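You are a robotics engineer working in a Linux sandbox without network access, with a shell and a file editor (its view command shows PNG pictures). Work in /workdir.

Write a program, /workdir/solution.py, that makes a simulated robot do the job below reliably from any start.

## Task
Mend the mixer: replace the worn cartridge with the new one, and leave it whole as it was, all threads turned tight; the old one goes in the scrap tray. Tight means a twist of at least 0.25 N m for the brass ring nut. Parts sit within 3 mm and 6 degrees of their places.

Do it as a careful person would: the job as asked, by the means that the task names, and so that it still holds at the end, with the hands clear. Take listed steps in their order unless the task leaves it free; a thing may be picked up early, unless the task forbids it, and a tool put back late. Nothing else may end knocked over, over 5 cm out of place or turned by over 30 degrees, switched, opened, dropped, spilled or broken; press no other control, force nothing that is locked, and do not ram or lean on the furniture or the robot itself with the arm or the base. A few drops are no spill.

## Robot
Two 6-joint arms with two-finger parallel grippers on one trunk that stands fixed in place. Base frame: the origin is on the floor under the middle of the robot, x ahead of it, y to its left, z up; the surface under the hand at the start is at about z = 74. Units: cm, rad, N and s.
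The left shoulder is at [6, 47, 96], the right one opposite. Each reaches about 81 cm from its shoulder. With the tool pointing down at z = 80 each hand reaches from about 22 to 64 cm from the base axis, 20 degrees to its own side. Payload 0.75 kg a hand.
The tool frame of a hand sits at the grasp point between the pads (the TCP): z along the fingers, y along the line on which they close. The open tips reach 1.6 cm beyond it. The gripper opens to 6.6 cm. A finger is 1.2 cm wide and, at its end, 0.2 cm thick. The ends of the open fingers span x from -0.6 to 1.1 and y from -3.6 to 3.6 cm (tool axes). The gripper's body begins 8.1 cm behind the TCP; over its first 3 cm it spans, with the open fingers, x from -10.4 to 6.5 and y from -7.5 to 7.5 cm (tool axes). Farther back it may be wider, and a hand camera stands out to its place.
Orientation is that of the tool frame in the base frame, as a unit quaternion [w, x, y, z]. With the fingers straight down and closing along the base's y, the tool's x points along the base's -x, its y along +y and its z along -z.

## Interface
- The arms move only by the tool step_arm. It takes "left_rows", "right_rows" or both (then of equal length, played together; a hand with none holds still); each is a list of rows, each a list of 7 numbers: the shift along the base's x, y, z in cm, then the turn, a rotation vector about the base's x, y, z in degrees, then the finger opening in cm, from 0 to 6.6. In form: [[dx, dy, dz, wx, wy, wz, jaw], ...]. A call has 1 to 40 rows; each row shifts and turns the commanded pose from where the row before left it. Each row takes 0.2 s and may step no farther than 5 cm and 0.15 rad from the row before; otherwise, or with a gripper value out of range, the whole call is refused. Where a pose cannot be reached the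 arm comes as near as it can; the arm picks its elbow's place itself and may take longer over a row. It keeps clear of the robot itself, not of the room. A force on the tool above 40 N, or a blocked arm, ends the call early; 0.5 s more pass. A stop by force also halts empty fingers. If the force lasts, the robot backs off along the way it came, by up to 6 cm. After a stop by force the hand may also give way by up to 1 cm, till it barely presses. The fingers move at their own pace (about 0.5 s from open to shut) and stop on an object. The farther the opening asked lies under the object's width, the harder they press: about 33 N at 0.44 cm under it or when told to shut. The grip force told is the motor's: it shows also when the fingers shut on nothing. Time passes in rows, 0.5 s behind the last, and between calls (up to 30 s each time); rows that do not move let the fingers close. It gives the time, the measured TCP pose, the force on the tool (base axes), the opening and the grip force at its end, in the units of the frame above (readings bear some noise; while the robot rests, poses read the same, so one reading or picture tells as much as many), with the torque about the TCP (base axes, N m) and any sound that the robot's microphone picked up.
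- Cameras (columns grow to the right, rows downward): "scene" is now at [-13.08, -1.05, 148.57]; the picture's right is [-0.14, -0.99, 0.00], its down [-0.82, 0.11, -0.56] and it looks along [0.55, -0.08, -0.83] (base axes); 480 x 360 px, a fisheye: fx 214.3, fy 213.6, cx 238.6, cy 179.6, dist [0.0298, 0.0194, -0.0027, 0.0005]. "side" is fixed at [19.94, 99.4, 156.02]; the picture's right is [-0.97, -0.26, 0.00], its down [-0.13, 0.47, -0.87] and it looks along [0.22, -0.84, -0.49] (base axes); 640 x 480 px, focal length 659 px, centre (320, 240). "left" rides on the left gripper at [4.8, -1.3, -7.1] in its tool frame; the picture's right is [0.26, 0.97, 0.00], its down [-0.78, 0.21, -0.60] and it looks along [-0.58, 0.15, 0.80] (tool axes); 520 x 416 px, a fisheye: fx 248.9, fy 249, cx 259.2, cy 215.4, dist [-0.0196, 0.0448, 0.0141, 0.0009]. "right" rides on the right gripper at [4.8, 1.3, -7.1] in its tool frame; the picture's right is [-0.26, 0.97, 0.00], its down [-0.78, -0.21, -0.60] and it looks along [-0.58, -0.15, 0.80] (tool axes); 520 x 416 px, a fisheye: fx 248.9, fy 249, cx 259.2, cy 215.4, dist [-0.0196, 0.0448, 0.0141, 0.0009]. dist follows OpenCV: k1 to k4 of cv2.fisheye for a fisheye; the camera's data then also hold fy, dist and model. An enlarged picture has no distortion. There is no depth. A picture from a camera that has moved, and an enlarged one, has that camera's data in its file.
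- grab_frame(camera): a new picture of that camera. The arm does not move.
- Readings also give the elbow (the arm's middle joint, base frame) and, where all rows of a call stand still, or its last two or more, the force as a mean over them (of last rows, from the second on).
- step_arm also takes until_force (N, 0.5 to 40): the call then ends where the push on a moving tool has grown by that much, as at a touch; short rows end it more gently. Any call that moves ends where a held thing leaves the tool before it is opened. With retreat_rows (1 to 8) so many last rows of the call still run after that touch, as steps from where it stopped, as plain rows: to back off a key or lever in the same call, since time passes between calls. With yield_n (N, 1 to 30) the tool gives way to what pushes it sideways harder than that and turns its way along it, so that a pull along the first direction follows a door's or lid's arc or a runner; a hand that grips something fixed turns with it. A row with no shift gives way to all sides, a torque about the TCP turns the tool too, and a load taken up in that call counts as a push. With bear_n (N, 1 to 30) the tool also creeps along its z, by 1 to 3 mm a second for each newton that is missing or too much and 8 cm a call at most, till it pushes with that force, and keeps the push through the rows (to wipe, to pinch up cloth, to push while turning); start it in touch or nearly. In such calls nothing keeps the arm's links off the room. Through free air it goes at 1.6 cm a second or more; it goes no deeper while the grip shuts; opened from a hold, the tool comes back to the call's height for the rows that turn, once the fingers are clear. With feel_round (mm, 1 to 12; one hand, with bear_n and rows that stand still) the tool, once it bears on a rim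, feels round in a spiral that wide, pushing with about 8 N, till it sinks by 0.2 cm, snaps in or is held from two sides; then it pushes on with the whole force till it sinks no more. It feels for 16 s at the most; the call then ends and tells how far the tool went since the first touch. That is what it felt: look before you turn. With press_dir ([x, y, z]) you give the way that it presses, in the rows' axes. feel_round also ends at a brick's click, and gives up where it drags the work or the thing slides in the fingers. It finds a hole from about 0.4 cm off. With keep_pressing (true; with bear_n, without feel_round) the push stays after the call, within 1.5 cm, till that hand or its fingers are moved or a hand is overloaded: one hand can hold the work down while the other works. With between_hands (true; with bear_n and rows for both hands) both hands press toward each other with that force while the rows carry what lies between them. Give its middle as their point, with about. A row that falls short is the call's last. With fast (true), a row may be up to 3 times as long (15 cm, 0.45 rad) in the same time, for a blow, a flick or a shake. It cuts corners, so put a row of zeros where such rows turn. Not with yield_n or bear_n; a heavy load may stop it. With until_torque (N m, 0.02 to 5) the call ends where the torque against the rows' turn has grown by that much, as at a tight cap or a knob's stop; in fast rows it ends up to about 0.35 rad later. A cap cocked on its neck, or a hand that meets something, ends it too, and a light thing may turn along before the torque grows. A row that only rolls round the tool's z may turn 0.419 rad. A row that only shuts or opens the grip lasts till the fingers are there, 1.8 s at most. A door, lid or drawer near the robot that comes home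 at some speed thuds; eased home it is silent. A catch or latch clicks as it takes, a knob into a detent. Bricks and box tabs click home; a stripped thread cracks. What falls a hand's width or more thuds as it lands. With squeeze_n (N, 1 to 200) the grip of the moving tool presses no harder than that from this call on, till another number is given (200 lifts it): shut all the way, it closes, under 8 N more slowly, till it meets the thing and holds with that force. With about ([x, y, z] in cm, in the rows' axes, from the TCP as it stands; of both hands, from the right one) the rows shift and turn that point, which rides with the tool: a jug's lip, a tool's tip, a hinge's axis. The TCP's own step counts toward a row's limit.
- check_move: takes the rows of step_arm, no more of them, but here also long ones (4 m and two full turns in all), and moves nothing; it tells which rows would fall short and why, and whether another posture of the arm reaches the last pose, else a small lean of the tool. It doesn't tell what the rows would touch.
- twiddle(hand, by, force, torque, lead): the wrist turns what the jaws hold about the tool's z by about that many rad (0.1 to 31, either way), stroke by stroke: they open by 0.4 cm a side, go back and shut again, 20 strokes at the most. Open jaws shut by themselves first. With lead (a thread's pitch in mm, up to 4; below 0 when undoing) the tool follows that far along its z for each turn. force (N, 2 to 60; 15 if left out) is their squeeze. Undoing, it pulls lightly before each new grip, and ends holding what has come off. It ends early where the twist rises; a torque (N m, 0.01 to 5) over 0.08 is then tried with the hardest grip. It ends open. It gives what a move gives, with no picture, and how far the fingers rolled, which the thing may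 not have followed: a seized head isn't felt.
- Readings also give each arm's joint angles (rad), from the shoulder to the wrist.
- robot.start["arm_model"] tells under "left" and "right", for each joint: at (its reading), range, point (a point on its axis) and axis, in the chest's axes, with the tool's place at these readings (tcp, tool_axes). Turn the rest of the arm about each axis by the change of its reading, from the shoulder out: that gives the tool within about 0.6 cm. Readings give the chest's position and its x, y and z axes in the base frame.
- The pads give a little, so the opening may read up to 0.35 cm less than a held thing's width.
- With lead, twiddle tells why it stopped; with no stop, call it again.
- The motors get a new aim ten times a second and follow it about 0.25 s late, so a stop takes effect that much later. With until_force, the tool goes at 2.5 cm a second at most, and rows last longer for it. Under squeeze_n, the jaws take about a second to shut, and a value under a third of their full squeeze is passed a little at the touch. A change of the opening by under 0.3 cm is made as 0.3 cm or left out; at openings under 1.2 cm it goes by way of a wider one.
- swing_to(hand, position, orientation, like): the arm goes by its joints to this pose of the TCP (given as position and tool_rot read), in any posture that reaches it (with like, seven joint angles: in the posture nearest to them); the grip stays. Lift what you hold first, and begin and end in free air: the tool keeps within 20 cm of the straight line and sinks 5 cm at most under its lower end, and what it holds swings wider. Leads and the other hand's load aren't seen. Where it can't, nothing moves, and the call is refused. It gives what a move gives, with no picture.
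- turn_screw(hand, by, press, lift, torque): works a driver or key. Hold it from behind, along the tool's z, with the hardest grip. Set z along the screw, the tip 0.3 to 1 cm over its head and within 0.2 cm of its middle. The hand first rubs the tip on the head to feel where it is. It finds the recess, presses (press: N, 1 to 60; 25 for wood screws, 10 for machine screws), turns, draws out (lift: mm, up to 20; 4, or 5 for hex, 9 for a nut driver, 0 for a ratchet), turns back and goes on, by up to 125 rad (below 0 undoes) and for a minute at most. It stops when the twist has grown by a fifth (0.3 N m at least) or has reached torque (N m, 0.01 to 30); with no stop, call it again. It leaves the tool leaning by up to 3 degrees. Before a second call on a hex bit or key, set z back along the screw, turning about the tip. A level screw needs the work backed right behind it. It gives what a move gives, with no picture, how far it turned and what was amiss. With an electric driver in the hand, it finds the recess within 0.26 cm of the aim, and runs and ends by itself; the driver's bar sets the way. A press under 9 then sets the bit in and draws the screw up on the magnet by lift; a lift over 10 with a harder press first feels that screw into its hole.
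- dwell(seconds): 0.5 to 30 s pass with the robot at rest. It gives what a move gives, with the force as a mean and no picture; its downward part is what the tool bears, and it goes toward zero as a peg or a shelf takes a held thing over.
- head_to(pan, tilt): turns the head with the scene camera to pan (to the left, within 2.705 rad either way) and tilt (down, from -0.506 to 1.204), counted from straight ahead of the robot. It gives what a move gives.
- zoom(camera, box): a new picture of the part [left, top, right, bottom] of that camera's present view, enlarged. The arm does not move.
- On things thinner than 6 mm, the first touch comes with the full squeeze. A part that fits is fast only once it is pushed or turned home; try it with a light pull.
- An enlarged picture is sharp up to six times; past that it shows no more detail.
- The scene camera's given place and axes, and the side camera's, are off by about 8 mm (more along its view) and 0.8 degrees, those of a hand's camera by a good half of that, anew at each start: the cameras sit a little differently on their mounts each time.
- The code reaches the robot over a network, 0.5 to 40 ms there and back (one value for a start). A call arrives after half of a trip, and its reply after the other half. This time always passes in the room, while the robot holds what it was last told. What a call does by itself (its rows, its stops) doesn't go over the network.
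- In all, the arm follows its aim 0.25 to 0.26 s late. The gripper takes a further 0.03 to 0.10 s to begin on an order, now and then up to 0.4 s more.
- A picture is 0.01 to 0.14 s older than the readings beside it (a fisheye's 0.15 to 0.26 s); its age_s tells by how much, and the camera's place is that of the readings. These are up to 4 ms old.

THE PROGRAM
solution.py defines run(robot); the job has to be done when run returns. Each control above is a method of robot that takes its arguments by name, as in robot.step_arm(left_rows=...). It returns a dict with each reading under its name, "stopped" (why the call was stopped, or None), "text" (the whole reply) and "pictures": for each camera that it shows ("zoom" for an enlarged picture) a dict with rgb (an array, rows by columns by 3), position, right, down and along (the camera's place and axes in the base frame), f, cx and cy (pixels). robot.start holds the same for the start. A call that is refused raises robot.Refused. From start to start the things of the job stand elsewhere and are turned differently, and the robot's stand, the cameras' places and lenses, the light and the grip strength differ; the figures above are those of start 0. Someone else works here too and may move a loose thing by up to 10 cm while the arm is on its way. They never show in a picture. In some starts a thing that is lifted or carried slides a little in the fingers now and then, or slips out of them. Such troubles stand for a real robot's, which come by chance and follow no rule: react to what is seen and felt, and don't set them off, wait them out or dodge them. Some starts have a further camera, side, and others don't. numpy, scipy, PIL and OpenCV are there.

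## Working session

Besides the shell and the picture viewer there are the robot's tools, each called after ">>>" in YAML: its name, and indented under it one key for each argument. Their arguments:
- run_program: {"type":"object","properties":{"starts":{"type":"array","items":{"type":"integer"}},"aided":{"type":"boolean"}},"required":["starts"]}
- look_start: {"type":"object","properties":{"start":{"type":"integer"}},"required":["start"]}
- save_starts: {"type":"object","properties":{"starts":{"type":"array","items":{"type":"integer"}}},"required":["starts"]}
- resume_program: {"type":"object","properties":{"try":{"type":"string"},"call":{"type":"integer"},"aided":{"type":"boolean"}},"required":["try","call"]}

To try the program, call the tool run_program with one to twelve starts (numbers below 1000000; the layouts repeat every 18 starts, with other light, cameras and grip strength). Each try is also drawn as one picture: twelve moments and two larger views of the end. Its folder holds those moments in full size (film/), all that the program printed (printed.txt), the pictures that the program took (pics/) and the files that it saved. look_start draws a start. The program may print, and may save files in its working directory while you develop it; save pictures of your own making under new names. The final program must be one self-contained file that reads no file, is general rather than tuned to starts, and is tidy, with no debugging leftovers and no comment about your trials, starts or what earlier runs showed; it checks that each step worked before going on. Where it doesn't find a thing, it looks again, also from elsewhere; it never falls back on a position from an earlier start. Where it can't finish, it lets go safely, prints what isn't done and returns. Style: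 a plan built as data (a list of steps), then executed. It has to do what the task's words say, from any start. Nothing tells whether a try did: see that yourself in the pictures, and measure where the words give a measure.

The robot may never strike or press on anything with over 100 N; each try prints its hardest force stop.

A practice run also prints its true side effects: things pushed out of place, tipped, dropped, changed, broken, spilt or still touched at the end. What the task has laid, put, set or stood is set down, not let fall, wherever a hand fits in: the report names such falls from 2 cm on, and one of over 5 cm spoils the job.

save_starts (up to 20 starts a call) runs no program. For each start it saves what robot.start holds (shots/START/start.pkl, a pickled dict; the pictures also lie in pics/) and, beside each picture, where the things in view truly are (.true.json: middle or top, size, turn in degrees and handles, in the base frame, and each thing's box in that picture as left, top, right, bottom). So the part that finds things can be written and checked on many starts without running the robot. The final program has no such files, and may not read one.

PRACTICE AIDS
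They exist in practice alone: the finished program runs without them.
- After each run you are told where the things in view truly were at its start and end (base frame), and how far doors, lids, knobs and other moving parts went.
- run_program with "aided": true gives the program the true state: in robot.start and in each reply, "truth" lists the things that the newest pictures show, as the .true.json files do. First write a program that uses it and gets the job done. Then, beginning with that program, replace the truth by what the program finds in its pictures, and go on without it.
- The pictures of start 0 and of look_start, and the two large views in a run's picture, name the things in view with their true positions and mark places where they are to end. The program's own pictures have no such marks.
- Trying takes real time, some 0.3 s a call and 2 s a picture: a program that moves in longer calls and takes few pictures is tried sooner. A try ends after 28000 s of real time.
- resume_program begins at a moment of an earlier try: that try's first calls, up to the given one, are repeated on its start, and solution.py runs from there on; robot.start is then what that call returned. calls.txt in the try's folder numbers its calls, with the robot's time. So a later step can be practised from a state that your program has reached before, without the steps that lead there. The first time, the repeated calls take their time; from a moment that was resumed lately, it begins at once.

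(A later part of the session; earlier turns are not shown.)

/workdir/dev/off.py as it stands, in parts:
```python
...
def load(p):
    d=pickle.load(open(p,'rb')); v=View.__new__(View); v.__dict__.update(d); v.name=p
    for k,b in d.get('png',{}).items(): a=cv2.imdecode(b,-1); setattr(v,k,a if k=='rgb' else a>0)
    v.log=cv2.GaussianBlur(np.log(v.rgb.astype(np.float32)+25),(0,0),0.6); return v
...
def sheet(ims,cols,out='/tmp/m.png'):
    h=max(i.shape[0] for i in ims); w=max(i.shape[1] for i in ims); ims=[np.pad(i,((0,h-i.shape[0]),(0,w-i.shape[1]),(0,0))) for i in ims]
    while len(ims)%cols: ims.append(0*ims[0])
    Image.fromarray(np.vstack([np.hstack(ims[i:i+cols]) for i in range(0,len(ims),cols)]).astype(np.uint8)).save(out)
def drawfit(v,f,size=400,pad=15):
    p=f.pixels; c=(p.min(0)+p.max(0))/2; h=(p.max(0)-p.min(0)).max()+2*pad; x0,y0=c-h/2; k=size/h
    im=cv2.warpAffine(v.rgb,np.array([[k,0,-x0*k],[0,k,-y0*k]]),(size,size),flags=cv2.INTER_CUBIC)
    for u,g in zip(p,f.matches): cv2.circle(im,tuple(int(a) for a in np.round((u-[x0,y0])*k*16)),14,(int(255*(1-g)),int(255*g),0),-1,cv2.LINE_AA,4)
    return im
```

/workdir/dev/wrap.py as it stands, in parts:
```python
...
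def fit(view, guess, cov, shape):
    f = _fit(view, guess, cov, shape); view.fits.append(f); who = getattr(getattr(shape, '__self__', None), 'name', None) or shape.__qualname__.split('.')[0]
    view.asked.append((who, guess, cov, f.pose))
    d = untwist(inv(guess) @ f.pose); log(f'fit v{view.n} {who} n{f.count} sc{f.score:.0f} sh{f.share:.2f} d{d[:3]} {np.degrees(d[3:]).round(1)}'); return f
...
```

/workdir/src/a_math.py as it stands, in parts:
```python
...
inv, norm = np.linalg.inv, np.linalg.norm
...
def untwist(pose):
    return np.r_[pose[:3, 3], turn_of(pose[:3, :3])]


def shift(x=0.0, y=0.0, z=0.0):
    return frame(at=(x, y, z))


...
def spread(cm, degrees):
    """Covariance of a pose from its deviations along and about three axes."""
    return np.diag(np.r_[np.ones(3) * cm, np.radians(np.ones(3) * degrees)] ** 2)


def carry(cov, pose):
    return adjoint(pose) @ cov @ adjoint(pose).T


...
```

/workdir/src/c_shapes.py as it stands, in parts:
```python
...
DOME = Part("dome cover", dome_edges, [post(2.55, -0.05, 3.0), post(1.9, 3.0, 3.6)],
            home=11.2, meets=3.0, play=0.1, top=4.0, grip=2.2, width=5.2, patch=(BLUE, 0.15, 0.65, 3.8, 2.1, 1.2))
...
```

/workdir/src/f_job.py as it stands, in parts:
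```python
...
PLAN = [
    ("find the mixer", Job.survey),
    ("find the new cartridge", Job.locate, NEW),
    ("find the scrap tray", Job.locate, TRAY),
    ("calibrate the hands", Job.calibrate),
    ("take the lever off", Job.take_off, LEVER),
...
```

```bash
cd /workdir; cat src/e_bench.py; sed -n 1,230p src/f_job.py
```

```text
# ---------------------------------------------------------------- the table, and room on it

LIFT = 3.0              # the open hand waits so far over a grip
LEAFLET_LEAN = 0.5      # cm back for each cm up
TILTS = (0, 15, 28)     # a tilted hand reaches farther
TILT_COST = 0.07
CELL = 2.0              # cm between the poses of a route


def hand_boxes(jaw, part=None, hold=None):
    """Opposite corners of boxes round the hand and what it holds, in the tool's axes."""
    boxes = [((2.0, -4.5, -10.0), (7.0, 4.5, -5.2)), ((-10.4, -7.5, -20.0), (7.5, 7.5, -8.1))]
    for back, front, thick, low, high in ((-1.0, 1.4, 1.1, -0.5, 1.6), (-2.0, 2.4, 2.4, -3.0, -0.5), (-3.5, 3.2, 3.2, -8.1, -3.0)):
        boxes += [((back, y, low), (front, y + thick, high)) for y in (jaw / 2, -jaw / 2 - thick)]
    for points in part.skin(0.1) if part else []:
        boxes.append((apply(hold, points).min(0), apply(hold, points).max(0)))
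    return np.array(boxes)


def opening(part):
    return min(part.width + 2.1, OPEN)


def grip_on(part, tilt=0.0):
    """The tool's pose in the axes of the part that it takes."""
    return shift(z=part.grip - 0.8 + 0.006 * tilt) @ pitch(-tilt) @ DOWN @ shift(x=-PAD, z=-0.8)


def poses_at(spots, yaws):
    """Upright poses, by spot and yaw."""
    poses = np.tile([spin(yaw) for yaw in yaws], (len(spots), 1, 1, 1))
    poses[..., :3, 3] = np.array(spots)[:, None]
    return poses


class Bench:
    """Where the things are, and where a hand fits in."""

    def __init__(self, mixer, borders, leaflet):
        self.mixer, self.borders, self.leaflet = mixer, borders, leaflet
        self.seated = {part: part.home for part in (WORN, NUT, DOME, LEVER)}
        self.places = {}

    def pose(self, part):
        return self.mixer @ shift(z=self.seated[part]) if part in self.seated else self.places[part]

    def forget(self, part):
        self.seated.pop(part, None)
        self.places.pop(part, None)

    def inland(self, spots):
        """How far points lie from the table's edges."""
        return np.min([-apply(inv(border), spots)[..., 0] for border in self.borders], axis=0)

    def obstacles(self, but=None):
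        things = [(part, self.pose(part)) for part in (*self.seated, *self.places) if part is not but]
        return np.vstack([apply(pose, np.vstack(part.skin(0.1))) for part, pose in [(MIXER, self.mixer), *things]])

    def room(self, tools, boxes, points, floor=TABLE):
        """For poses of the tool, the least distance from boxes that ride with it to points, the floor or the leaflet."""
        corners = np.array([[x, y, z, 1] for box in boxes for x in box[:, 0] for y in box[:, 1] for z in box[:, 2]])
        planes, least = [np.r_[UP, -floor]], []
        if self.leaflet is not None:
            planes.append(unit(np.array([-1, 0, LEAFLET_LEAN, 0])) @ inv(self.leaflet))
        for tool in tools:
            local = (points - tool[:3, 3]) @ tool[:3, :3]
            local = local[((local > corners.min(0)[:3] - 4) & (local < corners.max(0)[:3] + 4)).all(1)]
            outside = np.maximum(np.maximum(boxes[:, :1] - local, local - boxes[:, 1:]), 0)
            least.append(min(np.sqrt((outside ** 2).sum(-1).min(initial=16)), (planes @ tool @ corners.T).min()))
        return np.array(least)

    def merits(self, arm, tools, boxes, but):
        """How well poses of the tool suit an arm; minus infinity where they don't."""
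        askew, merit, points = abs(arm.askew(tools)), np.full(tools.shape[:-2], -np.inf), self.obstacles(but)
        spare = np.minimum(arm.spare(tools), arm.spare(shift(z=LIFT + 2.6) @ tools))
        tilted = tools[..., 2, 2].max() > -0.985
        usable = (spare > 0) & (askew < (35 if tilted else 125))
        room = np.min([self.room(shift(z=up) @ tools[usable], boxes, points, 0) for up in (0, 2.5, 5)[:1 + 2 * tilted]], 0)
        merit[usable] = np.where(room > 0.5, np.interp(room, (0.5, 0.9, 2.3), (-2.5, 1.35, 3.45)), -np.inf)
        return merit + np.interp(spare, (0, 0.5, 2.5), (-3, 0.2, 1)) - 0.006 * askew

    def best_grip(self, arm, part, tilts):
        """The best pose of the tool to take a part in, and its tilt; None if there is none."""
        pose = self.pose(part)
        yaws = heading(pose) + np.array([0, 180]) if part is LEVER else np.arange(0, 360, 15)
        boxes, options = hand_boxes(opening(part))[:2 if part in self.seated else None], []
        for tilt in tilts:
            tools = poses_at([pose[:3, 3]], yaws)[0] @ grip_on(part, tilt)
            there = [distance < 9 and angle < 6 for distance, angle in (apart(arm.pose, tool) for tool in tools)]
            merit = self.merits(arm, tools, boxes, part) - TILT_COST * tilt + np.array(there)
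            options.append((merit.max(), tools[merit.argmax()], tilt))
        merit, *best = max(options, key=lambda option: option[0])
        return best if merit > -np.inf else None

    def setting_merits(self, arm, part, grip, spots, pull=0.0):
        """The best pose to set a part down in at each spot, and its merit; pull draws it to the arm's own side."""
        poses = poses_at(spots, np.arange(0, 360, 15))
        merit = self.merits(arm, poses @ grip, hand_boxes(opening(part), part, inv(grip)), part)
        merit += pull * arm.side * (poses @ np.r_[part.skin()[-1].mean(0), 1])[..., 1]
        return poses[np.arange(len(spots)), merit.argmax(1)], merit.max(1)

    def best_spot(self, arm, part, grip, taker=None, tilts=(0,)):
        """The merit and pose of the best place on the table for a part held with a grip, where the taker can get it."""
        steps, radius = np.arange(-32, 32.1, 1.2), part.bars[0][2]
        spots = self.mixer[:3, 3] + [[x, y, 0] for x in steps for y in steps if 10 < np.hypot(x, y) < 32]
        inland = self.inland(spots) - radius
        free = norm(spots[:, None, :2] - self.obstacles(part)[:, :2], axis=-1).min(1) - radius
        keep = (inland > 1.4) & (free > 1.2)
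        poses, merit = self.setting_merits(arm, part, grip, spots[keep], 0.0 if taker else 0.13)
        merit += (np.interp(inland, (0, 3.5, 8), (0, 2.8, 4)) + 0.5 * np.minimum(free, 3.5))[keep]
        if taker:
            merit += np.max([self.setting_merits(taker, part, grip_on(part, tilt), spots[keep])[1] - TILT_COST * tilt
                             for tilt in tilts], axis=0)
        return merit.max(), poses[merit.argmax()]

    def tray_spot(self, arm, grip):
        """A pose in the tray for the worn cartridge, held with a grip; None if there is none."""
        offsets = np.array([[x, y, TRAY_FLOOR] for x in (-2, -1, 0, 1, 2) for y in (-1.2, 0, 1.2)])
        tray = self.places.pop(TRAY)
        poses, merit = self.setting_merits(arm, WORN, grip, apply(tray, offsets))
        self.places[TRAY] = tray
        merit = merit - 0.4 * norm(offsets[:, :2], axis=1)
        return poses[merit.argmax()] if np.isfinite(merit).any() else None

    def route(self, arm, goal, jaw):
        """Poses to go through to a goal, clear of everything; a held part is carried low."""
        start, boxes = arm.pose, hand_boxes(arm.gap if arm.held else jaw, arm.held, arm.hold)
        swing = arm.askew(goal) + arm.bearing(goal) - arm.askew(start) - arm.bearing(start)
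        levels = round((goal - start)[2, 3] / CELL)
        end = shift(z=-levels * CELL) @ goal
        track = [start, *between([start, frame((spin(swing / 2) @ start)[:3, :3], (start + end)[:3, 3] / 2), end], CELL)]
        points = self.obstacles()
        least = min(0.8, self.room([start, goal], boxes, points).min() - 0.2)

        def tool(step, level):
            return goal if (step, level) == (len(track) - 1, levels) else arm.within_reach(shift(z=level * CELL) @ track[step])

        @lru_cache(None)
        def cost(step, level):
            pose = tool(step, level)
            room = self.room([pose], boxes, points)[0]
            if room < least or pose[2, 3] > max(114, start[2, 3] + 1):
                return np.inf
            if arm.held:
                return 1 + 0.25 * ((pose @ arm.hold)[2, 3] - TABLE) + 3 * max(2.5 - room, 0) ** 2
            return 1 + max(3.5 - room, 0) ** 2

        way = cheapest_way(cost, (0, 0), (len(track) - 1, levels))
        if way is None:
            raise Trouble("the %s arm finds no free way" % arm.name)
        return [tool(*cell) for cell in way[1:]]


# ---------------------------------------------------------------- the job

STROKE = 90             # the wrist turns the nut from so many degrees on one side to as many on the other
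TIGHT = 0.55            # N m as read; the reading holds some friction
AREAS = [((47, -20), 26), ((47, 0), 26), ((47, 20), 26)]      # middles and half widths of what lies within reach


def fitting_tilts(part):
    """A part that has to be turned to the mixer is held with the fingers straight down."""
    return TILTS[:1] if part.period else TILTS


class Job:
    def __init__(self, robot):
        self.robot, self.arms = robot, [Arm(robot, name) for name in ("right", "left")]
        self.head = self.bench = self.main = None

    # -- getting about

    def park(self, arm):
        if apart(arm.pose, arm.parking)[0] > 5:
            arm.go(*(self.bench.route(arm, arm.parking, arm.jaw) if self.bench else [arm.parking]), pace=3)

    def travel(self, arm, goal, jaw=OPEN):
        for other in self.arms:
            if other is not arm:
                self.park(other)
        arm.go(*self.bench.route(arm, goal, jaw), pace=3, jaw=None if arm.held else jaw)

    def rise(self, arm, cm, pace=1.0):
        arm.go(arm.within_reach(shift(z=cm) @ arm.pose), pace=pace)

    def let_go(self, arm, jaw=OPEN):
        arm.ease()
        arm.grip(jaw)
        self.rise(arm, LIFT + 1)

    # -- looking

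    def survey(self):
        """Find the mixer and the table's edges."""
        for arm in self.arms:
            self.park(arm)
        self.head = Head(self.robot)
        mixer = self.find_mixer()
        at, view = mixer[:3, 3], self.head.look(np.array([46, 0, TABLE]), 42)
        front = nearest_border(view, at, 180, 4, (-35, 35), -LIGHT / 0.2)
        if front is None:
            raise Trouble("the table's edge is not seen")
        sides = [nearest_border(view, at, way, 4, (-15, 15), -LIGHT / 0.2) for way in (-90, 90)]
        leaflet = nearest_border(view, at + [-3, 25, 0], 0, 24, (-25, 25), BLUE / 0.09)
        self.bench = Bench(mixer, [edge for edge in (front, *sides, leaflet) if edge is not None], leaflet)
        self.arms.sort(key=lambda arm: norm(arm.points[1] - at))
        self.main = self.arms[0]

    def find_mixer(self):
        shape = mixer_shape({part: part.home for part in (WORN, NUT, DOME, LEVER)})
        for middle, half in AREAS:
            view = self.head.look(np.array([*middle, TABLE + 8]), half)
            for lever in lever_guesses(view, np.array([*middle, TABLE + LEVER.home]), half):
                guess, cov = inv(view.pose) @ lever @ shift(z=-LEVER.home), spread((2, 2, 0.8), (0.8, 0.8, 8))
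                dots = view.project(apply(lever, DOTS))
                found = fit(view, *pinned(view, guess, cov, DOTS + UP * LEVER.home, dots, 1.0), shape)
                if found.share > 0.45:
                    return stood(view, found.pose)
        raise Trouble("the mixer is not seen")

    def calibrate(self):
        """Let each hand learn its true place from a few views of the mixer."""
        mixer, shape = self.bench.mixer, mixer_shape(self.bench.seated)
        for arm in self.arms[::-1]:
            arm.anchor, good = mixer, 0
            tilt, turns = (0, (0, 55, -55, 25, -25, 90)) if arm is self.main else (25, (0, 25, -25, 10, -10, 35))
            for askew in turns:
                self.travel(arm, arm.within_reach(arm.facing(apply(mixer, (0, 0, 24 if good else 27)), askew, tilt)))
                view = arm.look()
                if arm.learn_seat(view):
                    levers = [] if good else lever_guesses(view, apply(mixer, UP * LEVER.home), 10)
                    options = [view.project(apply(lever, DOTS)) for lever in levers] + [None]
                    good += any(arm.learn_place(view, mixer, shape, dots) for dots in options)
                if good == 3:
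                    break
            else:
                raise Trouble("the %s hand's camera does not see the mixer" % arm.name)

    def sight_mixer(self, arm, doubtful=None):
        view = arm.look()
        if arm.held:
            view.hide_part(arm.held, arm.pose @ arm.hold)
        if not arm.learn_place(view, self.bench.mixer, mixer_shape(self.bench.seated, doubtful)):
            raise Trouble("the mixer does not look as it should")
        return view

    def sight(self, camera, part, middle=None, half=14):
        """Look for a part on the table, round middle or its last place. True if it is found."""
        last = self.bench.places.get(part)
        middle, hand = last[:3, 3] if middle is None else middle, camera is not self.head
        view = camera.look() if hand else camera.look(middle, half)
        for thing in (MIXER, *self.bench.seated):
            view.hide_part(thing, self.bench.mixer if thing is MIXER else self.bench.pose(thing))
        if hand and camera.held:
            view.hide_part(camera.held, camera.pose @ camera.hold)
        options = [guess for guess in guesses(view, part, middle, half) if self.bench.inland(guess[:3, 3]) > -1][:4]
        if last is not None:
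            options.sort(key=lambda guess: apart(guess, last)[0])
            options.insert(sum(apart(guess, last)[0] < 2.5 for guess in options), last)
        cov = spread((0.7, 0.7, 0.4), (1.5, 1.5, 15 if part.period else 0.1))
        for guess in options:
            rough = max((fit(view, inv(view.pose) @ guess @ spin(yaw), cov, part.shape) for yaw in part.yaws),
                        key=lambda one: one.score)
            if rough.share < 0.25 or rough.score < 10:
                continue
            close, found = closer(camera, view, part, rough)
            if found.share < 0.3:
                continue
            if hand and part is NEW:
                found = lugs_sorted_out(close, found)
            if hand and part is not TRAY:
                camera.learn_level(close, found)
            self.bench.places[part] = stood(close, found.pose)
            return True
        return False

    def search(self, part):
        """Look for a part all over the table: with the head, then with the hands."""
        self.bench.forget(part)
        for arm in self.arms:
            self.park(arm)
        if any(self.sight(self.head, part, np.array([*middle, TABLE]), half) for middle, half in AREAS):
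            return
        for arm in self.arms:
            for far, side in ((35, 0), (50, 0), (50, -12), (35, 14)):
                at = np.array([far, side * arm.side, TABLE])
                self.travel(arm, arm.within_reach(arm.facing(at + 26 * UP)))
                if self.sight(arm, part, at, 22):
                    return
        raise Trouble("the %s is not seen" % part.name)

    def locate(self, part):
        if part not in self.bench.places and part not in self.bench.seated:
            self.search(part)

    # -- taking and setting down

    def reach_for(self, arm, part, tilts=(0,)):
        """Bring the open fingers round a part, in the mixer or on the table."""
        seen = False
        for _ in range(7):
            grip = self.bench.best_grip(arm, part, tilts)
            if grip is None:
                raise Trouble("the %s hand cannot get at the %s" % (arm.name, part.name))
            ready = shift(z=LIFT) @ grip[0]
            if seen and arm.is_at(ready, 0, 0.15):
                return arm.lower_to(grip[0])
            distance, angle = apart(arm.pose, ready)
            if seen and distance < 5 and angle < 10:
                arm.settle(ready, within=0.08)
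            else:
                jaw = OPEN if part in self.bench.seated else opening(part)
                self.travel(arm, arm.within_reach(shift(z=2.6) @ ready), jaw)
            seen = self.sight_mixer(arm) if part in self.bench.seated else self.sight(arm, part)
            if not seen:
                self.search(part)
        raise Trouble("the hand does not come to rest over the %s" % part.name)

    def take(self, arm, part, tilts=(0,)):
        self.reach_for(arm, part, tilts)
        arm.shut_on(part)
        arm.held, arm.hold = part, inv(arm.pose) @ self.bench.pose(part)

    def pick_up(self, arm, part, tilts=(0,)):
        self.take(arm, part, tilts)
        self.bench.forget(part)
        self.rise(arm, 3.5)
        arm.measure_hold(arm.look())

    def clear_of_mixer(self, part):
        """The pose of a part that hangs clear over the mixer's axis."""
        top = max(apply(self.bench.mixer, MIXER.skin()[1])[:, 2].max() - TABLE,
                  *(z + thing.skin()[-1][:, 2].max() for thing, z in self.bench.seated.items() if thing is not part), 0)
        return self.bench.mixer @ shift(z=top + 2)

    def take_out(self, part, tilts=(0,)):
        """Draw a part straight up out of the mixer."""
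        arm = self.main
        if part is NUT:
            self.unscrew()
        self.take(arm, part, tilts)
        self.bench.forget(part)
        self.rise(arm, (self.clear_of_mixer(part) - arm.pose @ arm.hold)[2, 3], pace=0.5)

    def set_down(self, arm, pose):
        """Stand the held part in a pose on the table or in the tray."""
        part = arm.held
        self.travel(arm, shift(z=3.2) @ pose @ inv(arm.hold))
        arm.measure_hold(arm.look())
        tool = pose @ inv(arm.hold)
        arm.settle(shift(z=0.8) @ tool, tip=part.grip, within=0.25, tries=3)
        arm.lower_to(tool, 0.1)
        while arm.strain < 0.25 and arm.over(tool) > -0.6:
            arm.lower(0.25)
        self.bench.places[part] = upright([*(arm.pose @ arm.hold)[:2, 3], TABLE], heading(pose))
        self.let_go(arm, opening(part))

    def set_aside(self, arm, taker=None, tilts=(0,)):
        part = arm.held
        merit, pose = self.bench.best_spot(arm, part, inv(arm.hold), taker, tilts)
        if merit == -np.inf:
            raise Trouble("there is no room on the table for the %s" % part.name)
        self.set_down(arm, pose)
        if not self.sight(arm, part):
            self.search(part)

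    def fetch(self, taker, part, tilts):
        """Get a part into the taker's hand, by way of the table if the taker cannot have it as it is."""
        for arm in self.arms:
            if arm.held is part:
                self.set_aside(arm, taker, tilts)
        self.locate(part)
        if self.bench.best_grip(taker, part, tilts) is None:
            for tilt, arm in ((tilt, arm) for tilt in TILTS for arm in self.arms):
                if (self.bench.best_grip(arm, part, [tilt]) is not None
                        and self.bench.best_spot(arm, part, grip_on(part, tilt), taker, tilts)[0] > -np.inf):
                    self.pick_up(arm, part, [tilt])
                    self.set_aside(arm, taker, tilts)
                    break
        self.pick_up(taker, part, tilts)
```

```bash
cd /workdir; sed -n 230,470p src/f_job.py; cat dev/wrap.py dev/inject.py dev/drop.py dev/off.py dev/s.sh
```

```text
    # -- the nut

    def grip_nut(self, askew):
        self.main.grip(OPEN)
        self.main.roll_round(apply(self.bench.pose(NUT), UP * NUT.grip), askew)
        self.main.shut_on(NUT)

    def leave_nut(self):
        self.main.grip(OPEN)
        self.rise(self.main, LIFT + 1)

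    def unscrew(self):
        """Undo the nut till it has risen out of its thread and then follows a light pull."""
        arm, seated = self.main, self.bench.seated
        self.reach_for(arm, NUT)
        for _ in range(14):
            self.grip_nut(-STROKE)
            arm.roll(2 * STROKE)
            seated[NUT] = min(seated[NUT] + PITCH * 2 * STROKE / 360, NUT.home + THREAD + 0.1)
            if seated[NUT] > NUT.home + THREAD + 0.05 and self.comes_up():
                seated[NUT] = NUT.home + THREAD
                return self.leave_nut()
        raise Trouble("the ring nut does not come off")

    def comes_up(self):
        arm, start = self.main, self.main.pose
        self.rise(arm, 0.8)
        risen = arm.over(start)
        arm.go(start)
        return risen > 0.35

    def screw_home(self):
        arm, seated = self.main, self.bench.seated
        self.reach_for(arm, NUT)
        for stroke in range(12):
            self.grip_nut(STROKE)
            push = 0.8 if stroke < 2 else 0.0
            arm.lower(push)
            if arm.roll(-2 * STROKE, 6, until_torque=0.3)["stopped"]:
                if self.tighten():
                    seated[NUT] = NUT.home
                    return self.leave_nut()
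            else:
                arm.lower(-push)
                seated[NUT] = max(seated[NUT] - PITCH * 2 * STROKE / 360, NUT.home)
        raise Trouble("the ring nut does not come tight")

    def tighten(self):
        arm = self.main
        for _ in range(20):
            arm.roll(-1.5)
            if arm.twist > TIGHT:
                return True
        return False

    # -- fitting

    def enter(self, part):
        """Lead the held part onto the mixer till it has passed where they meet. Gives the tool's pose for home."""
        arm = self.main
        yaws = np.arange(0, 360, part.period or 10)
        yaw = min(yaws, key=lambda yaw: abs(arm.askew(self.bench.mixer @ spin(yaw) @ inv(arm.hold))))
        self.travel(arm, arm.within_reach(self.clear_of_mixer(part) @ spin(yaw) @ inv(arm.hold)))
        for _ in range(10):
            arm.measure_hold(self.sight_mixer(arm))
            home = self.bench.mixer @ shift(z=part.home) @ spin(yaw) @ inv(arm.hold)
            ready = shift(z=part.meets + 0.45) @ home
            if not arm.is_at(ready, part.grip, part.play):
                arm.settle(ready, part.grip, 0.7 * part.play)
            elif arm.sink(shift(z=max(part.meets - 1.3, 0.5)) @ home, 1.0):
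                return home
            else:
                arm.ease()
                self.rise(arm, 1 - arm.over(ready))
        raise Trouble("the %s does not go onto the mixer" % part.name)

    def push_in(self, home):
        """Lower the cartridge to its seat, feeling for the notches if the lugs miss them."""
        arm = self.main
        arm.sink(home)
        for degrees in (3, -6, 9, -12, 6):
            if arm.over(home) > 0.22:
                arm.lower_to(home, 0.2)
                arm.roll(degrees, 1.5)
        if arm.over(home) > 0.22:
            raise Trouble("the cartridge's lugs do not go into the notches")
        arm.lower_to(home, 0.3)

    def press_on(self, part):
        """Press a part that sits loosely on the mixer home, with the fingertips on its top."""
        arm, grip = self.main, self.bench.best_grip(self.main, part, (0,))
        if grip is None:
            raise Trouble("the hand cannot get over the %s" % part.name)
        tool = shift(z=part.top + TIPS - part.grip) @ grip[0]
        self.travel(arm, arm.within_reach(shift(z=3.5) @ tool), 2.6)
        self.sight_mixer(arm, part)
        arm.settle(shift(z=1.0) @ tool, within=0.15)
        arm.bear_down(shift(z=-0.6) @ tool, 35)
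        arm.ease()
        self.rise(arm, 2.5)
        arm.grip(OPEN)
        if not arm.snapped:
            raise Trouble("the %s does not snap home" % part.name)

    def check_seat(self, part):
        arm, home = self.main, self.bench.mixer @ shift(z=part.home)
        view = self.sight_mixer(arm, part)
        shape = seated_shape(part)
        rough = fit(view, inv(view.pose) @ home, spread((0.06, 0.06, 0.3), (1, 1, 4 if part.period else 0.1)), shape)
        close, found = closer(arm, view, part, rough, shape)
        off = inv(home) @ close.pose @ found.pose
        if found.share < 0.3 or norm(off[:3, 3]) > 0.25 or abs(heading(off)) > 5:
            self.bench.seated[part] += max(off[2, 3], 0)
            raise Trouble("the %s does not sit in its place" % part.name)

    # -- the plan's steps

    def take_off(self, part):
        def merit(tilt):
            return self.bench.best_spot(self.main, part, grip_on(part, tilt))[0] - TILT_COST * tilt
        if part in self.bench.seated:
            self.take_out(part, [max(fitting_tilts(part), key=merit)])
        if self.main.held is part:
            self.set_aside(self.main)
        self.locate(part)

    def scrap(self, part):
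        if part in self.bench.seated:
            self.take_out(part)
        self.locate(TRAY)
        arm = next((arm for arm in self.arms if arm.held is part), None)
        if arm is None or self.bench.tray_spot(arm, inv(arm.hold)) is None:
            able = {arm: [tilt for tilt in TILTS if self.bench.tray_spot(arm, grip_on(part, tilt)) is not None]
                    for arm in self.arms}
            arm = min(self.arms, key=lambda arm: min(able[arm], default=90))
            if not able[arm]:
                raise Trouble("no hand reaches the scrap tray")
            self.fetch(arm, part, able[arm])
        for _ in range(4):
            pose = self.bench.tray_spot(arm, inv(arm.hold))
            if pose is None:
                raise Trouble("the %s hand does not reach the scrap tray" % arm.name)
            tray = self.bench.places[TRAY]
            self.travel(arm, arm.within_reach(shift(z=6) @ pose @ inv(arm.hold)))
            if not self.sight(arm, TRAY):
                self.search(TRAY)
            elif apart(tray, self.bench.places[TRAY])[0] < 0.7:
                return self.set_down(arm, pose)
        raise Trouble("the scrap tray does not stay in one place")

    def put_on(self, part):
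        arm = self.main
        if part in self.bench.seated:
            self.take_out(part)
        if arm.held is not part:
            self.fetch(arm, part, fitting_tilts(part))
        arm.snapped = False
        home = self.enter(part)
        if part is NEW:
            self.push_in(home)
        elif part is NUT:
            arm.lower_to(shift(z=THREAD) @ home, 0.2)
        else:
            arm.lower_to(home, 0.3)
            arm.bear_down(shift(z=-0.15) @ home, 16)
        self.bench.seated[part] = part.home + THREAD * (part is NUT)
        self.let_go(arm)
        if part is NUT:
            self.screw_home()
        elif part is not NEW and not arm.snapped:
            self.press_on(part)
        self.check_seat(part)

    def withdraw(self):
        for arm in self.arms:
            if arm.held:
                self.set_aside(arm)
            self.park(arm)

    def recover(self):
        """After a step has failed: take the hands straight up, out of whatever they are at."""
        for arm in self.arms:
            if self.bench and apart(arm.pose, arm.parking)[0] > 5:
                arm.ease()
                if not arm.held:
                    arm.grip(OPEN)
                self.rise(arm, np.clip(TABLE + 24 - arm.pose[2, 3], 0, 5))


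PLAN = [
    ("find the mixer", Job.survey),
    ("find the new cartridge", Job.locate, NEW),
    ("find the scrap tray", Job.locate, TRAY),
    ("calibrate the hands", Job.calibrate),
    ("take the lever off", Job.take_off, LEVER),
    ("take the dome cover off", Job.take_off, DOME),
    ("take the ring nut off", Job.take_off, NUT),
    ("put the worn cartridge in the scrap tray", Job.scrap, WORN),
    ("put the new cartridge in", Job.put_on, NEW),
    ("screw the ring nut on", Job.put_on, NUT),
    ("press the dome cover on", Job.put_on, DOME),
    ("press the lever on", Job.put_on, LEVER),
    ("take the hands away", Job.withdraw),
]
TRIES = 6


def attempt(job, name, step, *things):
    for _ in range(TRIES):
        try:
            step(job, *things)
            return True
        except (Trouble, job.robot.Refused) as trouble:
            print("%s: %s" % (name, trouble))
        try:
            job.recover()
        except (Trouble, job.robot.Refused) as trouble:
            print("backing off: %s" % trouble)
    return False


def run(robot):
    job = Job(robot)
    for done, step in enumerate(PLAN):
        if not attempt(job, *step):
            attempt(job, *PLAN[-1])
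            print("Not done:", "; ".join(name for name, *_ in PLAN[done:-1] or PLAN[-1:]))
            return
    print("The mixer is mended.")


import pickle, sys, io, time, traceback
from PIL import Image
np.set_printoptions(precision=2, suppress=True, linewidth=200)
LOG = open('log.txt', 'w'); DEPTH = [0]; SPY = [None]
RESUME = None
def log(*a): print(' ' * DEPTH[0] + ' '.join(str(x) for x in a), file=LOG, flush=True)
PARTS = {p.name: p for p in (MIXER, NEW, WORN, NUT, DOME, LEVER, TRAY)}
TRUE = {'new cartridge': 'new cartridge', 'worn cartridge': 'worn cartridge', 'ring nut': 'brass ring nut', 'dome cover': 'dome cover', 'lever': 'mixer lever', 'scrap tray': 'scrap tray'}
class Spy:
    def __init__(s, robot):
        s.r = robot; s.start = robot.start; s.Refused = robot.Refused; s.truth = {}; s.n = 0; s.take(robot.start); s.clock = 0
    def take(s, r):
        for t in r.get('truth') or []:
            if 'centre' in t: s.truth[t['name']] = dict(t, n=s.n)
    def __getattr__(s, name):
        f = getattr(s.r, name)
        def call(**kw):
            r = f(**kw); s.n += 1; s.take(r); s.clock = r.get('clock', s.clock)
            if 'clock' in r and name != 'head_to':
                h = kw.get('hand') or ('left' if 'left_rows' in kw else 'right')
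                std = ('clock', 'left_', 'right_', 'chest', 'head pan', 'left joints', 'right joints')
                ex = ' | '.join(l for l in r['text'].split('\n') if not l.startswith(std))
                o = {k: v for k, v in kw.items() if not k.endswith('rows') and k != 'hand'}
                rows = np.array(kw.get(h + '_rows', [[0] * 7]))
                if name == 'dwell':
                    log(f"#{s.n} dwel gap={r['right_finger_gap']},{r['left_finger_gap']} {ex[:300] if 'heard' in ex else ''}")
                else:
                    log(f"#{s.n} {h[0]} n{len(rows)} d{rows[:,:3].sum(0)} w{rows[:,3:6].sum(0).round(1)} {o or ''} t={r['clock']} p={r[h+'_position']} F={r[h+'_ft_force']} Tz={r[h+'_wrist_torque'][2]} gap={r[h+'_finger_gap']} gf={r[h+'_gripper_force']} {ex[:300]}")
            return r
        return call
def truth(part):
    t = SPY[0].truth.get(TRUE.get(part.name))
    return '' if t is None else f"<true#{t['n']} {t['centre']} foot {t['foot_top_z'][0]} yaw {wrap(t['yaw'] + 90):.1f} tilt {t['tilt']}>"
def pstr(T): return f"{T[:3,3]} z{np.degrees(T[:2,2]).round(1)} yaw {heading(T):.1f}"
def show(a):
    if isinstance(a, (Part, Arm)): return a.name
    if isinstance(a, np.ndarray): return pstr(a) if a.shape == (4, 4) else str(a)
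    if isinstance(a, (View, Fit, Head)) or callable(a): return type(a).__name__
    if isinstance(a, float): return f'{a:.2f}'
    return str(a)[:60]
def traced(cls, name, after=None, quiet=False):
    f = getattr(cls, name)
    def g(s, *a, **k):
        if not quiet: log('>', name, getattr(s, 'name', ''), *[show(x) for x in a], *[f'{p}={show(x)}' for p, x in k.items()], f'@{SPY[0].n}')
        DEPTH[0] += 1
        try:
            r = f(s, *a, **k)
            if after: after(s, r, *a, **k)
            return r
        except Trouble as e:
            if not getattr(e, 'told', 0): log('!!', e); e.told = 1
            raise
        finally: DEPTH[0] -= 1
    g.__name__ = name; setattr(cls, name, g)
VIEWS = []
def draw(view):
    im = view.rgb.copy(); im[view.hidden] = im[view.hidden] * 0.8 + np.array([0, 0, 40])
    for f in view.fits:
        if f.count:
            for u, g in zip(f.pixels, f.matches): cv2.circle(im, tuple(int(a) for a in np.round(u * 16)), 14, (int(255 * (1 - g)), int(255 * g), 0), -1, cv2.LINE_AA, 4)
    return im
def flush():
    for v in VIEWS:
        Image.fromarray(draw(v)).save(f'v{v.n}.jpg', quality=88)
        d = {k: x for k, x in v.__dict__.items() if k not in ('log', 'fits', 'rgb', 'hidden', 'rim')}
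        d['png'] = {k: cv2.imencode('.png', getattr(v, k).astype(np.uint8))[1] for k in ('rgb', 'hidden', 'rim')}
        pickle.dump(d, open(f'v{v.n}.pkl', 'wb'))
    VIEWS.clear()
_init = View.__init__
def init(s, picture):
    _init(s, picture); s.fits = []; s.asked = []; s.n = SPY[0].n; s.truth = dict(SPY[0].truth)
    if s.n: VIEWS.append(s)
View.__init__ = init
_fit = fit
def fit(view, guess, cov, shape):
    f = _fit(view, guess, cov, shape); view.fits.append(f); who = getattr(getattr(shape, '__self__', None), 'name', None) or shape.__qualname__.split('.')[0]
    view.asked.append((who, guess, cov, f.pose))
    d = untwist(inv(guess) @ f.pose); log(f'fit v{view.n} {who} n{f.count} sc{f.score:.0f} sh{f.share:.2f} d{d[:3]} {np.degrees(d[3:]).round(1)}'); return f
def a_sight(s, r, camera, part, *a): log('= sight', part.name, r and pstr(s.bench.places[part]), truth(part))
def a_hold(s, r, *a):
    log('= hold', s.held.name, pstr(inv(s.hold) ), 'at', pstr(s.pose @ s.hold), truth(s.held))
def a_settle(s, r, pose, tip=0.0, *a, **k): log('= miss', ((s.pose - pose) @ [0, 0, tip, 1])[:3], f'{apart(s.pose, pose)[1]:.2f}')
def a_place(s, r, *a): log('= place', r, 'err', np.degrees(s.errors[:6]).round(1), s.errors[6:9], 'tool', pstr(s.pose @ DOWN))
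def a_lower(s, r, *a): log(f'= z {s.pose[2,3]:.2f} strain {s.strain:.2f}', *([pstr(s.pose @ s.hold)] if s.held else []))
def a_survey(s, r): log('= mixer', pstr(s.bench.mixer), truth(DOME), [f'{-apply(inv(b), s.bench.mixer[:3,3])[0]:.1f}/{heading(b):.0f}' for b in s.bench.borders])
AFTER = {'sight': a_sight, 'survey': a_survey}
for n, f in list(vars(Job).items()):
    if callable(f) and n not in ('__init__', 'park', 'clear_of_mixer', 'locate', 'grip_nut'): traced(Job, n, AFTER.get(n))
def a_round(s, r, c, k): log('= round', c - apply(s.pose, (PAD, 0, 0)))
traced(Arm, 'roll_round', a_round, True); traced(Arm, 'measure_hold', a_hold, True); traced(Arm, 'settle', a_settle); traced(Arm, 'learn_place', a_place, True); traced(Arm, 'lower', a_lower, True)
PLAN = [(n, getattr(Job, f.__name__), *a) for n, f, *a in PLAN]
class P(pickle.Pickler):
    def persistent_id(s, o):
        return 'robot' if isinstance(o, Spy) else o.name if isinstance(o, Part) else 'Job' if o is Job else None
def state(job):
    d = lambda o, skip=(): {k: v for k, v in o.__dict__.items() if k not in skip}
    return dict(arms=[d(a, ('reply', 'wide')) for a in job.arms], bench=job.bench and d(job.bench), job=d(job, ('arms', 'bench', 'head', 'main')), n=SPY[0].n,
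                wide=job.head and d(job.head.wide, ('fits',)))
_attempt = attempt
def attempt(job, name, step, *things):
    flush(); k = [p[0] for p in PLAN].index(name); log(f'==== {k} {name} @{SPY[0].n} t={SPY[0].clock}')
    P(open(f'ck{SPY[0].n}.pkl', 'wb')).dump(dict(state(job), step=k))
    return _attempt(job, name, step, *things)
def restored(path):
    class U(pickle.Unpickler):
        def persistent_load(s, i): return SPY[0] if i == 'robot' else PARTS[i]
    d = U(open(path, 'rb')).load()
    def make(cls, dd): o = cls.__new__(cls); o.__dict__.update(dd); return o
    job = make(Job, d['job']); job.arms = [make(Arm, a) for a in d['arms']]; job.main = job.arms[0]; job.bench = make(Bench, d['bench'])
    job.head = make(Head, dict(robot=SPY[0], wide=make(View, dict(d['wide'], fits=[])))); SPY[0].n = d['n']
    return job, d['step']
_run = run
def run(robot):
    global Job, PLAN
    SPY[0] = Spy(robot)
    try:
        if RESUME:
            job, k = restored(RESUME[0])
            for step in PLAN[k:RESUME[1]]:
                if not attempt(job, *step): print('FAILED', step[0]); break
        else: _run(SPY[0])
    except Exception:
        log(traceback.format_exc()); print(traceback.format_exc()[-600:])
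    finally:
        log(f'==== end @{SPY[0].n} t={SPY[0].clock}'); flush()

# dev only: imitate a slip-out by opening the fingers after so many rows of a carry
DROP = {}
_play = Arm.play
def play(s, rows, **o):
    if s.held and s.held.name in DROP:
        k = DROP[s.held.name]
        if k >= len(rows): DROP[s.held.name] -= len(rows)
        else:
            del DROP[s.held.name]; rows = [list(r) for r in rows[:k + 3]]
            for r in rows[k:]: r[6] = min(s.held.width + 0.5, 6.6)
            log('DROP', s.held.name)
            rows += [[0] * 6 + [rows[-1][6]]] * 2
            part, s.held = s.held, None
            _play(s, rows); DROPPED.append((s.pose @ s.hold)[:3, 3]); s.held = part
            _play(s, [[0] * 6 + [0]] * 2)
    return _play(s, rows, **o)
Arm.play = play
DROPPED = []

def _run(robot):
    job = Job(robot); rng = np.random.default_rng(int(abs(robot.start['right_position'][0]) * 1000))
    for step in PLAN[:4]: attempt(job, *step)
    for name, step, part in PLAN[4:8]:
        DROP[part.name] = int(rng.integers(7, 22)); k = DROP[part.name]; DROPPED.clear()
        for tries in range(3):
            try: step(job, part); break
            except Trouble as e:
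                job.recover()
                if DROPPED: break
        if not DROPPED: print(part.name, 'no drop'); DROP.clear(); continue
        robot.dwell(seconds=4)
        for a in job.arms: job.park(a)
        n0 = robot.n
        for m, h in AREAS: job.head.look(np.array([*m, TABLE]), h)
        t = robot.truth.get(TRUE[part.name]); c = np.array(t['centre']); M = np.array(T0)
        rel = lambda p: (spin(35)[:3, :3] @ (p - [*M[:2], 74])).round(1)
        print(part.name[:5], f'row {k} from', rel(DROPPED[0]), 'to', rel(c) if t['n'] > n0 else 'unseen', 'tilt', t['tilt'])
        if t['n'] > n0 and 73 < c[2] < 95:
            c0 = c + job.bench.mixer[:3, 3] - [*M[:2], 74]
            job.head.look(c0, 12); job.head.look(c0, 6)
            for arm in sorted(job.arms, key=lambda a: norm(a.points[1] - c))[:1]:
                for up, ask in ((22, 0), (11, 40)):
                    try:
                        job.travel(arm, arm.within_reach(arm.facing([*c0[:2], max(c0[2] + up, 99 * (norm(rel(c)[:2]) < 13))], ask)))
                        arm.look(); arm.enlarge(c0 + 5 * np.array([[1, 1, 0], [-1, -1, 0], [1, -1, 0], [-1, 1, 0]]))
                    except Trouble: pass
            if norm(rel(c)[:2]) < 4 and c[2] > 85:
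                job.bench.seated[part] = part.home + THREAD * (part is NUT)
                try: job.take_out(part) if part is not NUT else (job.take(job.main, part), job.bench.forget(part), job.rise(job.main, 6)); job.set_aside(job.main)
                except Trouble as e: print(e); return
        flush()
_survey = Job.survey
T0 = []
def survey(job): _survey(job); T0[:] = SPY[0].truth['dome cover']['centre']
PLAN[0] = (PLAN[0][0], survey)
import sys,pickle,glob,json,time
for f in sorted(glob.glob('/workdir/src/*.py')): exec(compile(open(f).read(),f,'exec'))
from PIL import Image
np.set_printoptions(precision=2,suppress=True,linewidth=200)
def load(p):
    d=pickle.load(open(p,'rb')); v=View.__new__(View); v.__dict__.update(d); v.name=p
    for k,b in d.get('png',{}).items(): a=cv2.imdecode(b,-1); setattr(v,k,a if k=='rgb' else a>0)
    v.log=cv2.GaussianBlur(np.log(v.rgb.astype(np.float32)+25),(0,0),0.6); return v
SC=[f'/workdir/runs/033_start{k}' for k in range(12)]+[f'/workdir/runs/034_start{k}' for k in range(30,36)]
def sheet(ims,cols,out='/tmp/m.png'):
    h=max(i.shape[0] for i in ims); w=max(i.shape[1] for i in ims); ims=[np.pad(i,((0,h-i.shape[0]),(0,w-i.shape[1]),(0,0))) for i in ims]
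    while len(ims)%cols: ims.append(0*ims[0])
    Image.fromarray(np.vstack([np.hstack(ims[i:i+cols]) for i in range(0,len(ims),cols)]).astype(np.uint8)).save(out)
def drawfit(v,f,size=400,pad=15):
    p=f.pixels; c=(p.min(0)+p.max(0))/2; h=(p.max(0)-p.min(0)).max()+2*pad; x0,y0=c-h/2; k=size/h
    im=cv2.warpAffine(v.rgb,np.array([[k,0,-x0*k],[0,k,-y0*k]]),(size,size),flags=cv2.INTER_CUBIC)
    for u,g in zip(p,f.matches): cv2.circle(im,tuple(int(a) for a in np.round((u-[x0,y0])*k*16)),14,(int(255*(1-g)),int(255*g),0),-1,cv2.LINE_AA,4)
    return im
#!/bin/bash
# s.sh LOG FROM TO [pattern] : compact excerpt between call numbers
python3 - "$@" <<'P'
import sys,re
f,a,b=sys.argv[1],int(sys.argv[2]),int(sys.argv[3]); pat=sys.argv[4] if len(sys.argv)>4 else '.'
n=0
for l in open(f if f.endswith('txt') else f+'/log.txt'):
    m=re.match(r' *(#|fit v)(\d+)',l) or re.search(r'(@)(\d+)',l)
    if m: n=int(m.group(2))
    if a<=n<=b and re.search(pat,l) and not re.match(r' *#\d+ dwel gap=\S+ *$',l):
        l=re.sub(r'\s+',' ',l.strip()).replace('[ ','[').replace(' ]',']').replace(', ',' ').replace('d[0. 0. 0.] ','').replace('w[0. 0. 0.] ','')
        l=re.sub(r' t=[\d.]+ p=\[[^\]]*\]','',l); print(l[:260])
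P
```

```bash
cd /workdir
ls runs | tr '\n' ' ' | tail -c 900; echo; du -sh runs; df -h /workdir | tail -1; nproc; grep -n "not seen in the hand" runs/0*/log.txt | cut -c1-150 | head -20; cat dev/slides.py
```

```text
2 007_start9 008_start4 009_start4 010_start4 011_start4 012_start4 013_start4 014_start4 015_start4 016_start4 017_start4 018_start4 019_start4 020_start4 021_start4 022_start4 023_start4 024_start4 025_start4 026_start4 027_start4 028_start4 029_start4 030_start4 031_start4 032_start4 033_start0 033_start1 033_start10 033_start11 033_start2 033_start3 033_start4 033_start5 033_start6 033_start7 033_start8 033_start9 034_start30 034_start31 034_start32 034_start33 034_start34 034_start35 035_start14 036_start0 036_start1 036_start10 036_start3 036_start7 036_start9 037_start3 038_start0 038_start1 038_start10 038_start11 038_start2 038_start3 038_start4 038_start5 038_start6 038_start7 038_start8 038_start9 039_start109 039_start112 039_start114 039_start115 039_start116 039_start118 040_start126 040_start128 040_start129 040_start132 040_start134 040_start135 040_start137 040_start138 
4.3G	runs
/dev/vda        252G  5.8G   76G   8% /
2
runs/038_start1/log.txt:1378:    !! the dome cover is not seen in the hand as it should be
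runs/040_start134/log.txt:195:   !! the dome cover is not seen in the hand as it should be
import sys,re,numpy as np
for d in sys.argv[1:]:
    last=None; out=[]; mv=0; t=0; t0=0; tot=0; path=0
    for l in open(d+'/log.txt'):
        m=re.search(r'#(\d+) [rl] n(\d+) .* t=([\d.]+)',l)
        if m: t=float(m.group(3)); mv+=int(m.group(2))
        if re.search(r'> (take|let_go) ',l): last=None
        if 'slipped out' in l: out.append('SLIP:'+l.split('the ')[1][:4])
        m=re.search(r'= hold (\w+) ?\w* \[([^\]]*)\] z\[([^\]]*)\] yaw (\S+) at \[([^\]]*)\].*true#(\d+)',l)
        if m:
            v=np.array(m.group(2).split()+m.group(3).split()+[m.group(4)],float); z=float(m.group(5).split()[2])
            if last is not None:
                e=v-last; e[5]=(e[5]+180)%360-180; tot+=t-t0
                if abs(e[:3]).max()>.1 or abs(e[3:]).max()>1.5: out.append(f'{m.group(1)[:4]}@{m.group(6)} z{z:.0f} dz{e[2]:.1f} t{np.hypot(*e[3:5]):.0f} y{e[5]:.0f} ({mv}r)')
            last=v; mv=0; t0=t
    print(d[5:],f'{tot:.0f}s',' | '.join(out))
```

```bash
cd /workdir; python3 dev/slides.py runs/036* runs/038* runs/039*; sed -n 180,200p runs/040_start134/log.txt | cut -c1-200
```

```text
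036_start0 86s dome@87 z77 dz0.2 t3 y0 (36r) | worn@210 z77 dz0.0 t0 y-2 (29r)
036_start1 98s 
036_start10 83s 
036_start3 13s SLIP:leve
036_start7 69s 
036_start9 57s worn@204 z77 dz0.0 t1 y-5 (34r) | SLIP:worn
038_start0 204s worn@224 z77 dz0.0 t0 y-2 (29r) | new@256 z77 dz0.5 t1 y1 (52r) | dome@447 z93 dz0.1 t1 y0 (29r)
038_start1 538s worn@233 z77 dz0.0 t0 y3 (21r) | dome@581 z89 dz-0.0 t7 y0 (7r) | dome@608 z93 dz-0.4 t2 y0 (30r) | dome@626 z89 dz-0.0 t6 y0 (6r) | dome@668 z89 dz-0.0 t4 y0 (6r) | dome@685 z89 dz-0.0 t2 y0 (7r) | dome@701 z89 dz-0.0 t5 y0 (6r) | dome@728 z89 dz-0.1 t5 y0 (7r) | dome@763 z89 dz-0.1 t4 y0 (6r) | dome@798 z76 dz1.0 t4 y-4 (96r) | dome@807 z77 dz0.2 t1 y-0 (26r)
038_start10 26s 
038_start11 303s worn@302 z78 dz-0.0 t0 y-5 (34r) | new@375 z87 dz0.0 t0 y-2 (76r) | new@383 z88 dz0.0 t0 y2 (24r)
038_start2 247s worn@273 z77 dz0.0 t1 y-2 (32r) | dome@545 z93 dz0.3 t3 y0 (31r) | dome@568 z93 dz-0.7 t0 y0 (36r)
038_start3 378s leve@683 z91 dz0.1 t3 y2 (108r)
038_start4 239s new@332 z88 dz0.0 t0 y-4 (70r) | new@352 z87 dz0.1 t1 y-2 (42r) | dome@523 z88 dz0.1 t0 y0 (82r)
038_start5 231s leve@71 z77 dz0.1 t4 y7 (34r) | worn@303 z77 dz0.0 t0 y2 (38r) | ring@441 z92 dz0.4 t3 y0 (34r) | ring@451 z89 dz0.2 t2 y0 (34r) | ring@458 z89 dz0.2 t2 y0 (24r)
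038_start6 210s worn@291 z78 dz0.1 t0 y-4 (23r)
038_start7 0s SLIP:leve
038_start8 155s 
038_start9 194s dome@109 z77 dz0.3 t0 y0 (27r) | worn@231 z77 dz0.0 t0 y-4 (34r) | leve@574 z92 dz0.0 t3 y2 (34r)
039_start109 240s new@372 z89 dz0.1 t0 y3 (12r) | new@382 z88 dz-0.0 t0 y-2 (69r) | new@441 z87 dz0.1 t0 y4 (54r) | new@454 z88 dz0.0 t0 y-3 (98r) | new@537 z88 dz0.1 t0 y2 (54r) | new@549 z88 dz0.0 t0 y2 (98r)
039_start112 226s worn@277 z77 dz0.7 t1 y-1 (15r) | SLIP:ring | leve@588 z91 dz0.1 t3 y-2 (28r) | leve@624 z91 dz0.0 t0 y-3 (56r) | leve@631 z91 dz-0.0 t2 y-4 (28r)
039_start114 167s new@288 z78 dz0.0 t1 y-2 (12r) | new@325 z90 dz0.3 t0 y2 (16r)
039_start115 256s new@284 z88 dz0.0 t0 y-2 (36r)
039_start116 174s 
039_start118 99s leve@519 z92 dz-0.0 t0 y2 (12r) | leve@527 z91 dz0.1 t2 y0 (45r)
     = place True err [ 1.8 -0.3  0.3 -2.4 -3.3  5.9] [-1.51 -1.42 -0.11] tool [ 40.51 -11.73  90.42] z[0.  0.3] yaw 45.1
    #107 r n6 d[-0.02 -0.03 -3.02] w[-0.  -0.  -0.2]  t=183.5 p=[42.33, -12.54, 87.53] F=[2.5, 2.0, 5.1] Tz=0.01 gap=6.59 gf=0.1 
    = z 87.49 strain 0.09
  #108 r n2 d[0. 0. 0.] w[0. 0. 0.]  t=185.1 p=[42.45, -12.65, 87.44] F=[-0.7, 0.7, 4.5] Tz=0.01 gap=5.02 gf=33.0 
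 > rise  right 7.70 pace=0.50 @108
  #109 r n19 d[0.1  0.12 9.25] w[ 1.1 -1.1  0.4]  t=189.5 p=[42.33, -12.64, 94.66] F=[1.4, 1.6, -7.7] Tz=0.0 gap=4.99 gf=32.5 
> set_aside  right @109
 > set_down  right [ 28.79 -22.28  74.  ] z[0. 0.] yaw -45.0 @109
  > travel  right [ 29.01 -22.18  79.4 ] z[-0.2 -0.2] yaw -144.2 @109
   #110 r n18 d[-11.45 -10.77 -16.87] w[ -1.6   0.4 -10.4]  t=194.8 p=[30.9, -23.28, 80.14] F=[1.2, -0.1, 4.7] Tz=-0.02 gap=4.99 gf=32.3 
  #111 dwel gap=4.99,6.59 
  #112 dwel gap=4.99,6.59 
  #113 dwel gap=4.99,6.59 
   fit v114 dome cover n96 sc22 sh0.24 d[-0.18 -0.18 -0.18] [ 0.4  0.9 -0. ]
   fit v115 dome cover n97 sc18 sh0.19 d[-0.02 -0.02  0.06] [0.6 0.9 0. ]
   !! the dome cover is not seen in the hand as it should be
==== end @115 t=198.2
```

```bash
cd /workdir; cat > /tmp/t.py <<'E'
exec(open('dev/off.py').read())
v=load('runs/040_start134/v114.pkl'); who,g,cov,p=v.asked[0]
ims=[]
for cm,dg in ((.25,3),(.5,6),(.8,10)):
    t=time.time(); f=fit(v,g,carry(spread(cm,(dg,dg,.1)),shift(z=DOME.grip)),DOME.shape); d=untwist(inv(g)@f.pose)
    print(cm,f'{f.score:.0f} {f.share:.2f}',d[:3],np.degrees(d[3:]),f'{time.time()-t:.2f}'); ims.append(drawfit(v,f))
sheet(ims,3)
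E
python3 /tmp/t.py
```

```text
0.25 23 0.26 [-0.17 -0.18 -0.32] [-2.59  2.57  0.  ] 0.17
0.5 55 0.59 [ 0.05  0.02 -1.19] [-0.08  0.37 -0.  ] 0.19
0.8 31 0.35 [ 0.64  0.69 -0.39] [13.19 -9.43  0.06] 0.20
```

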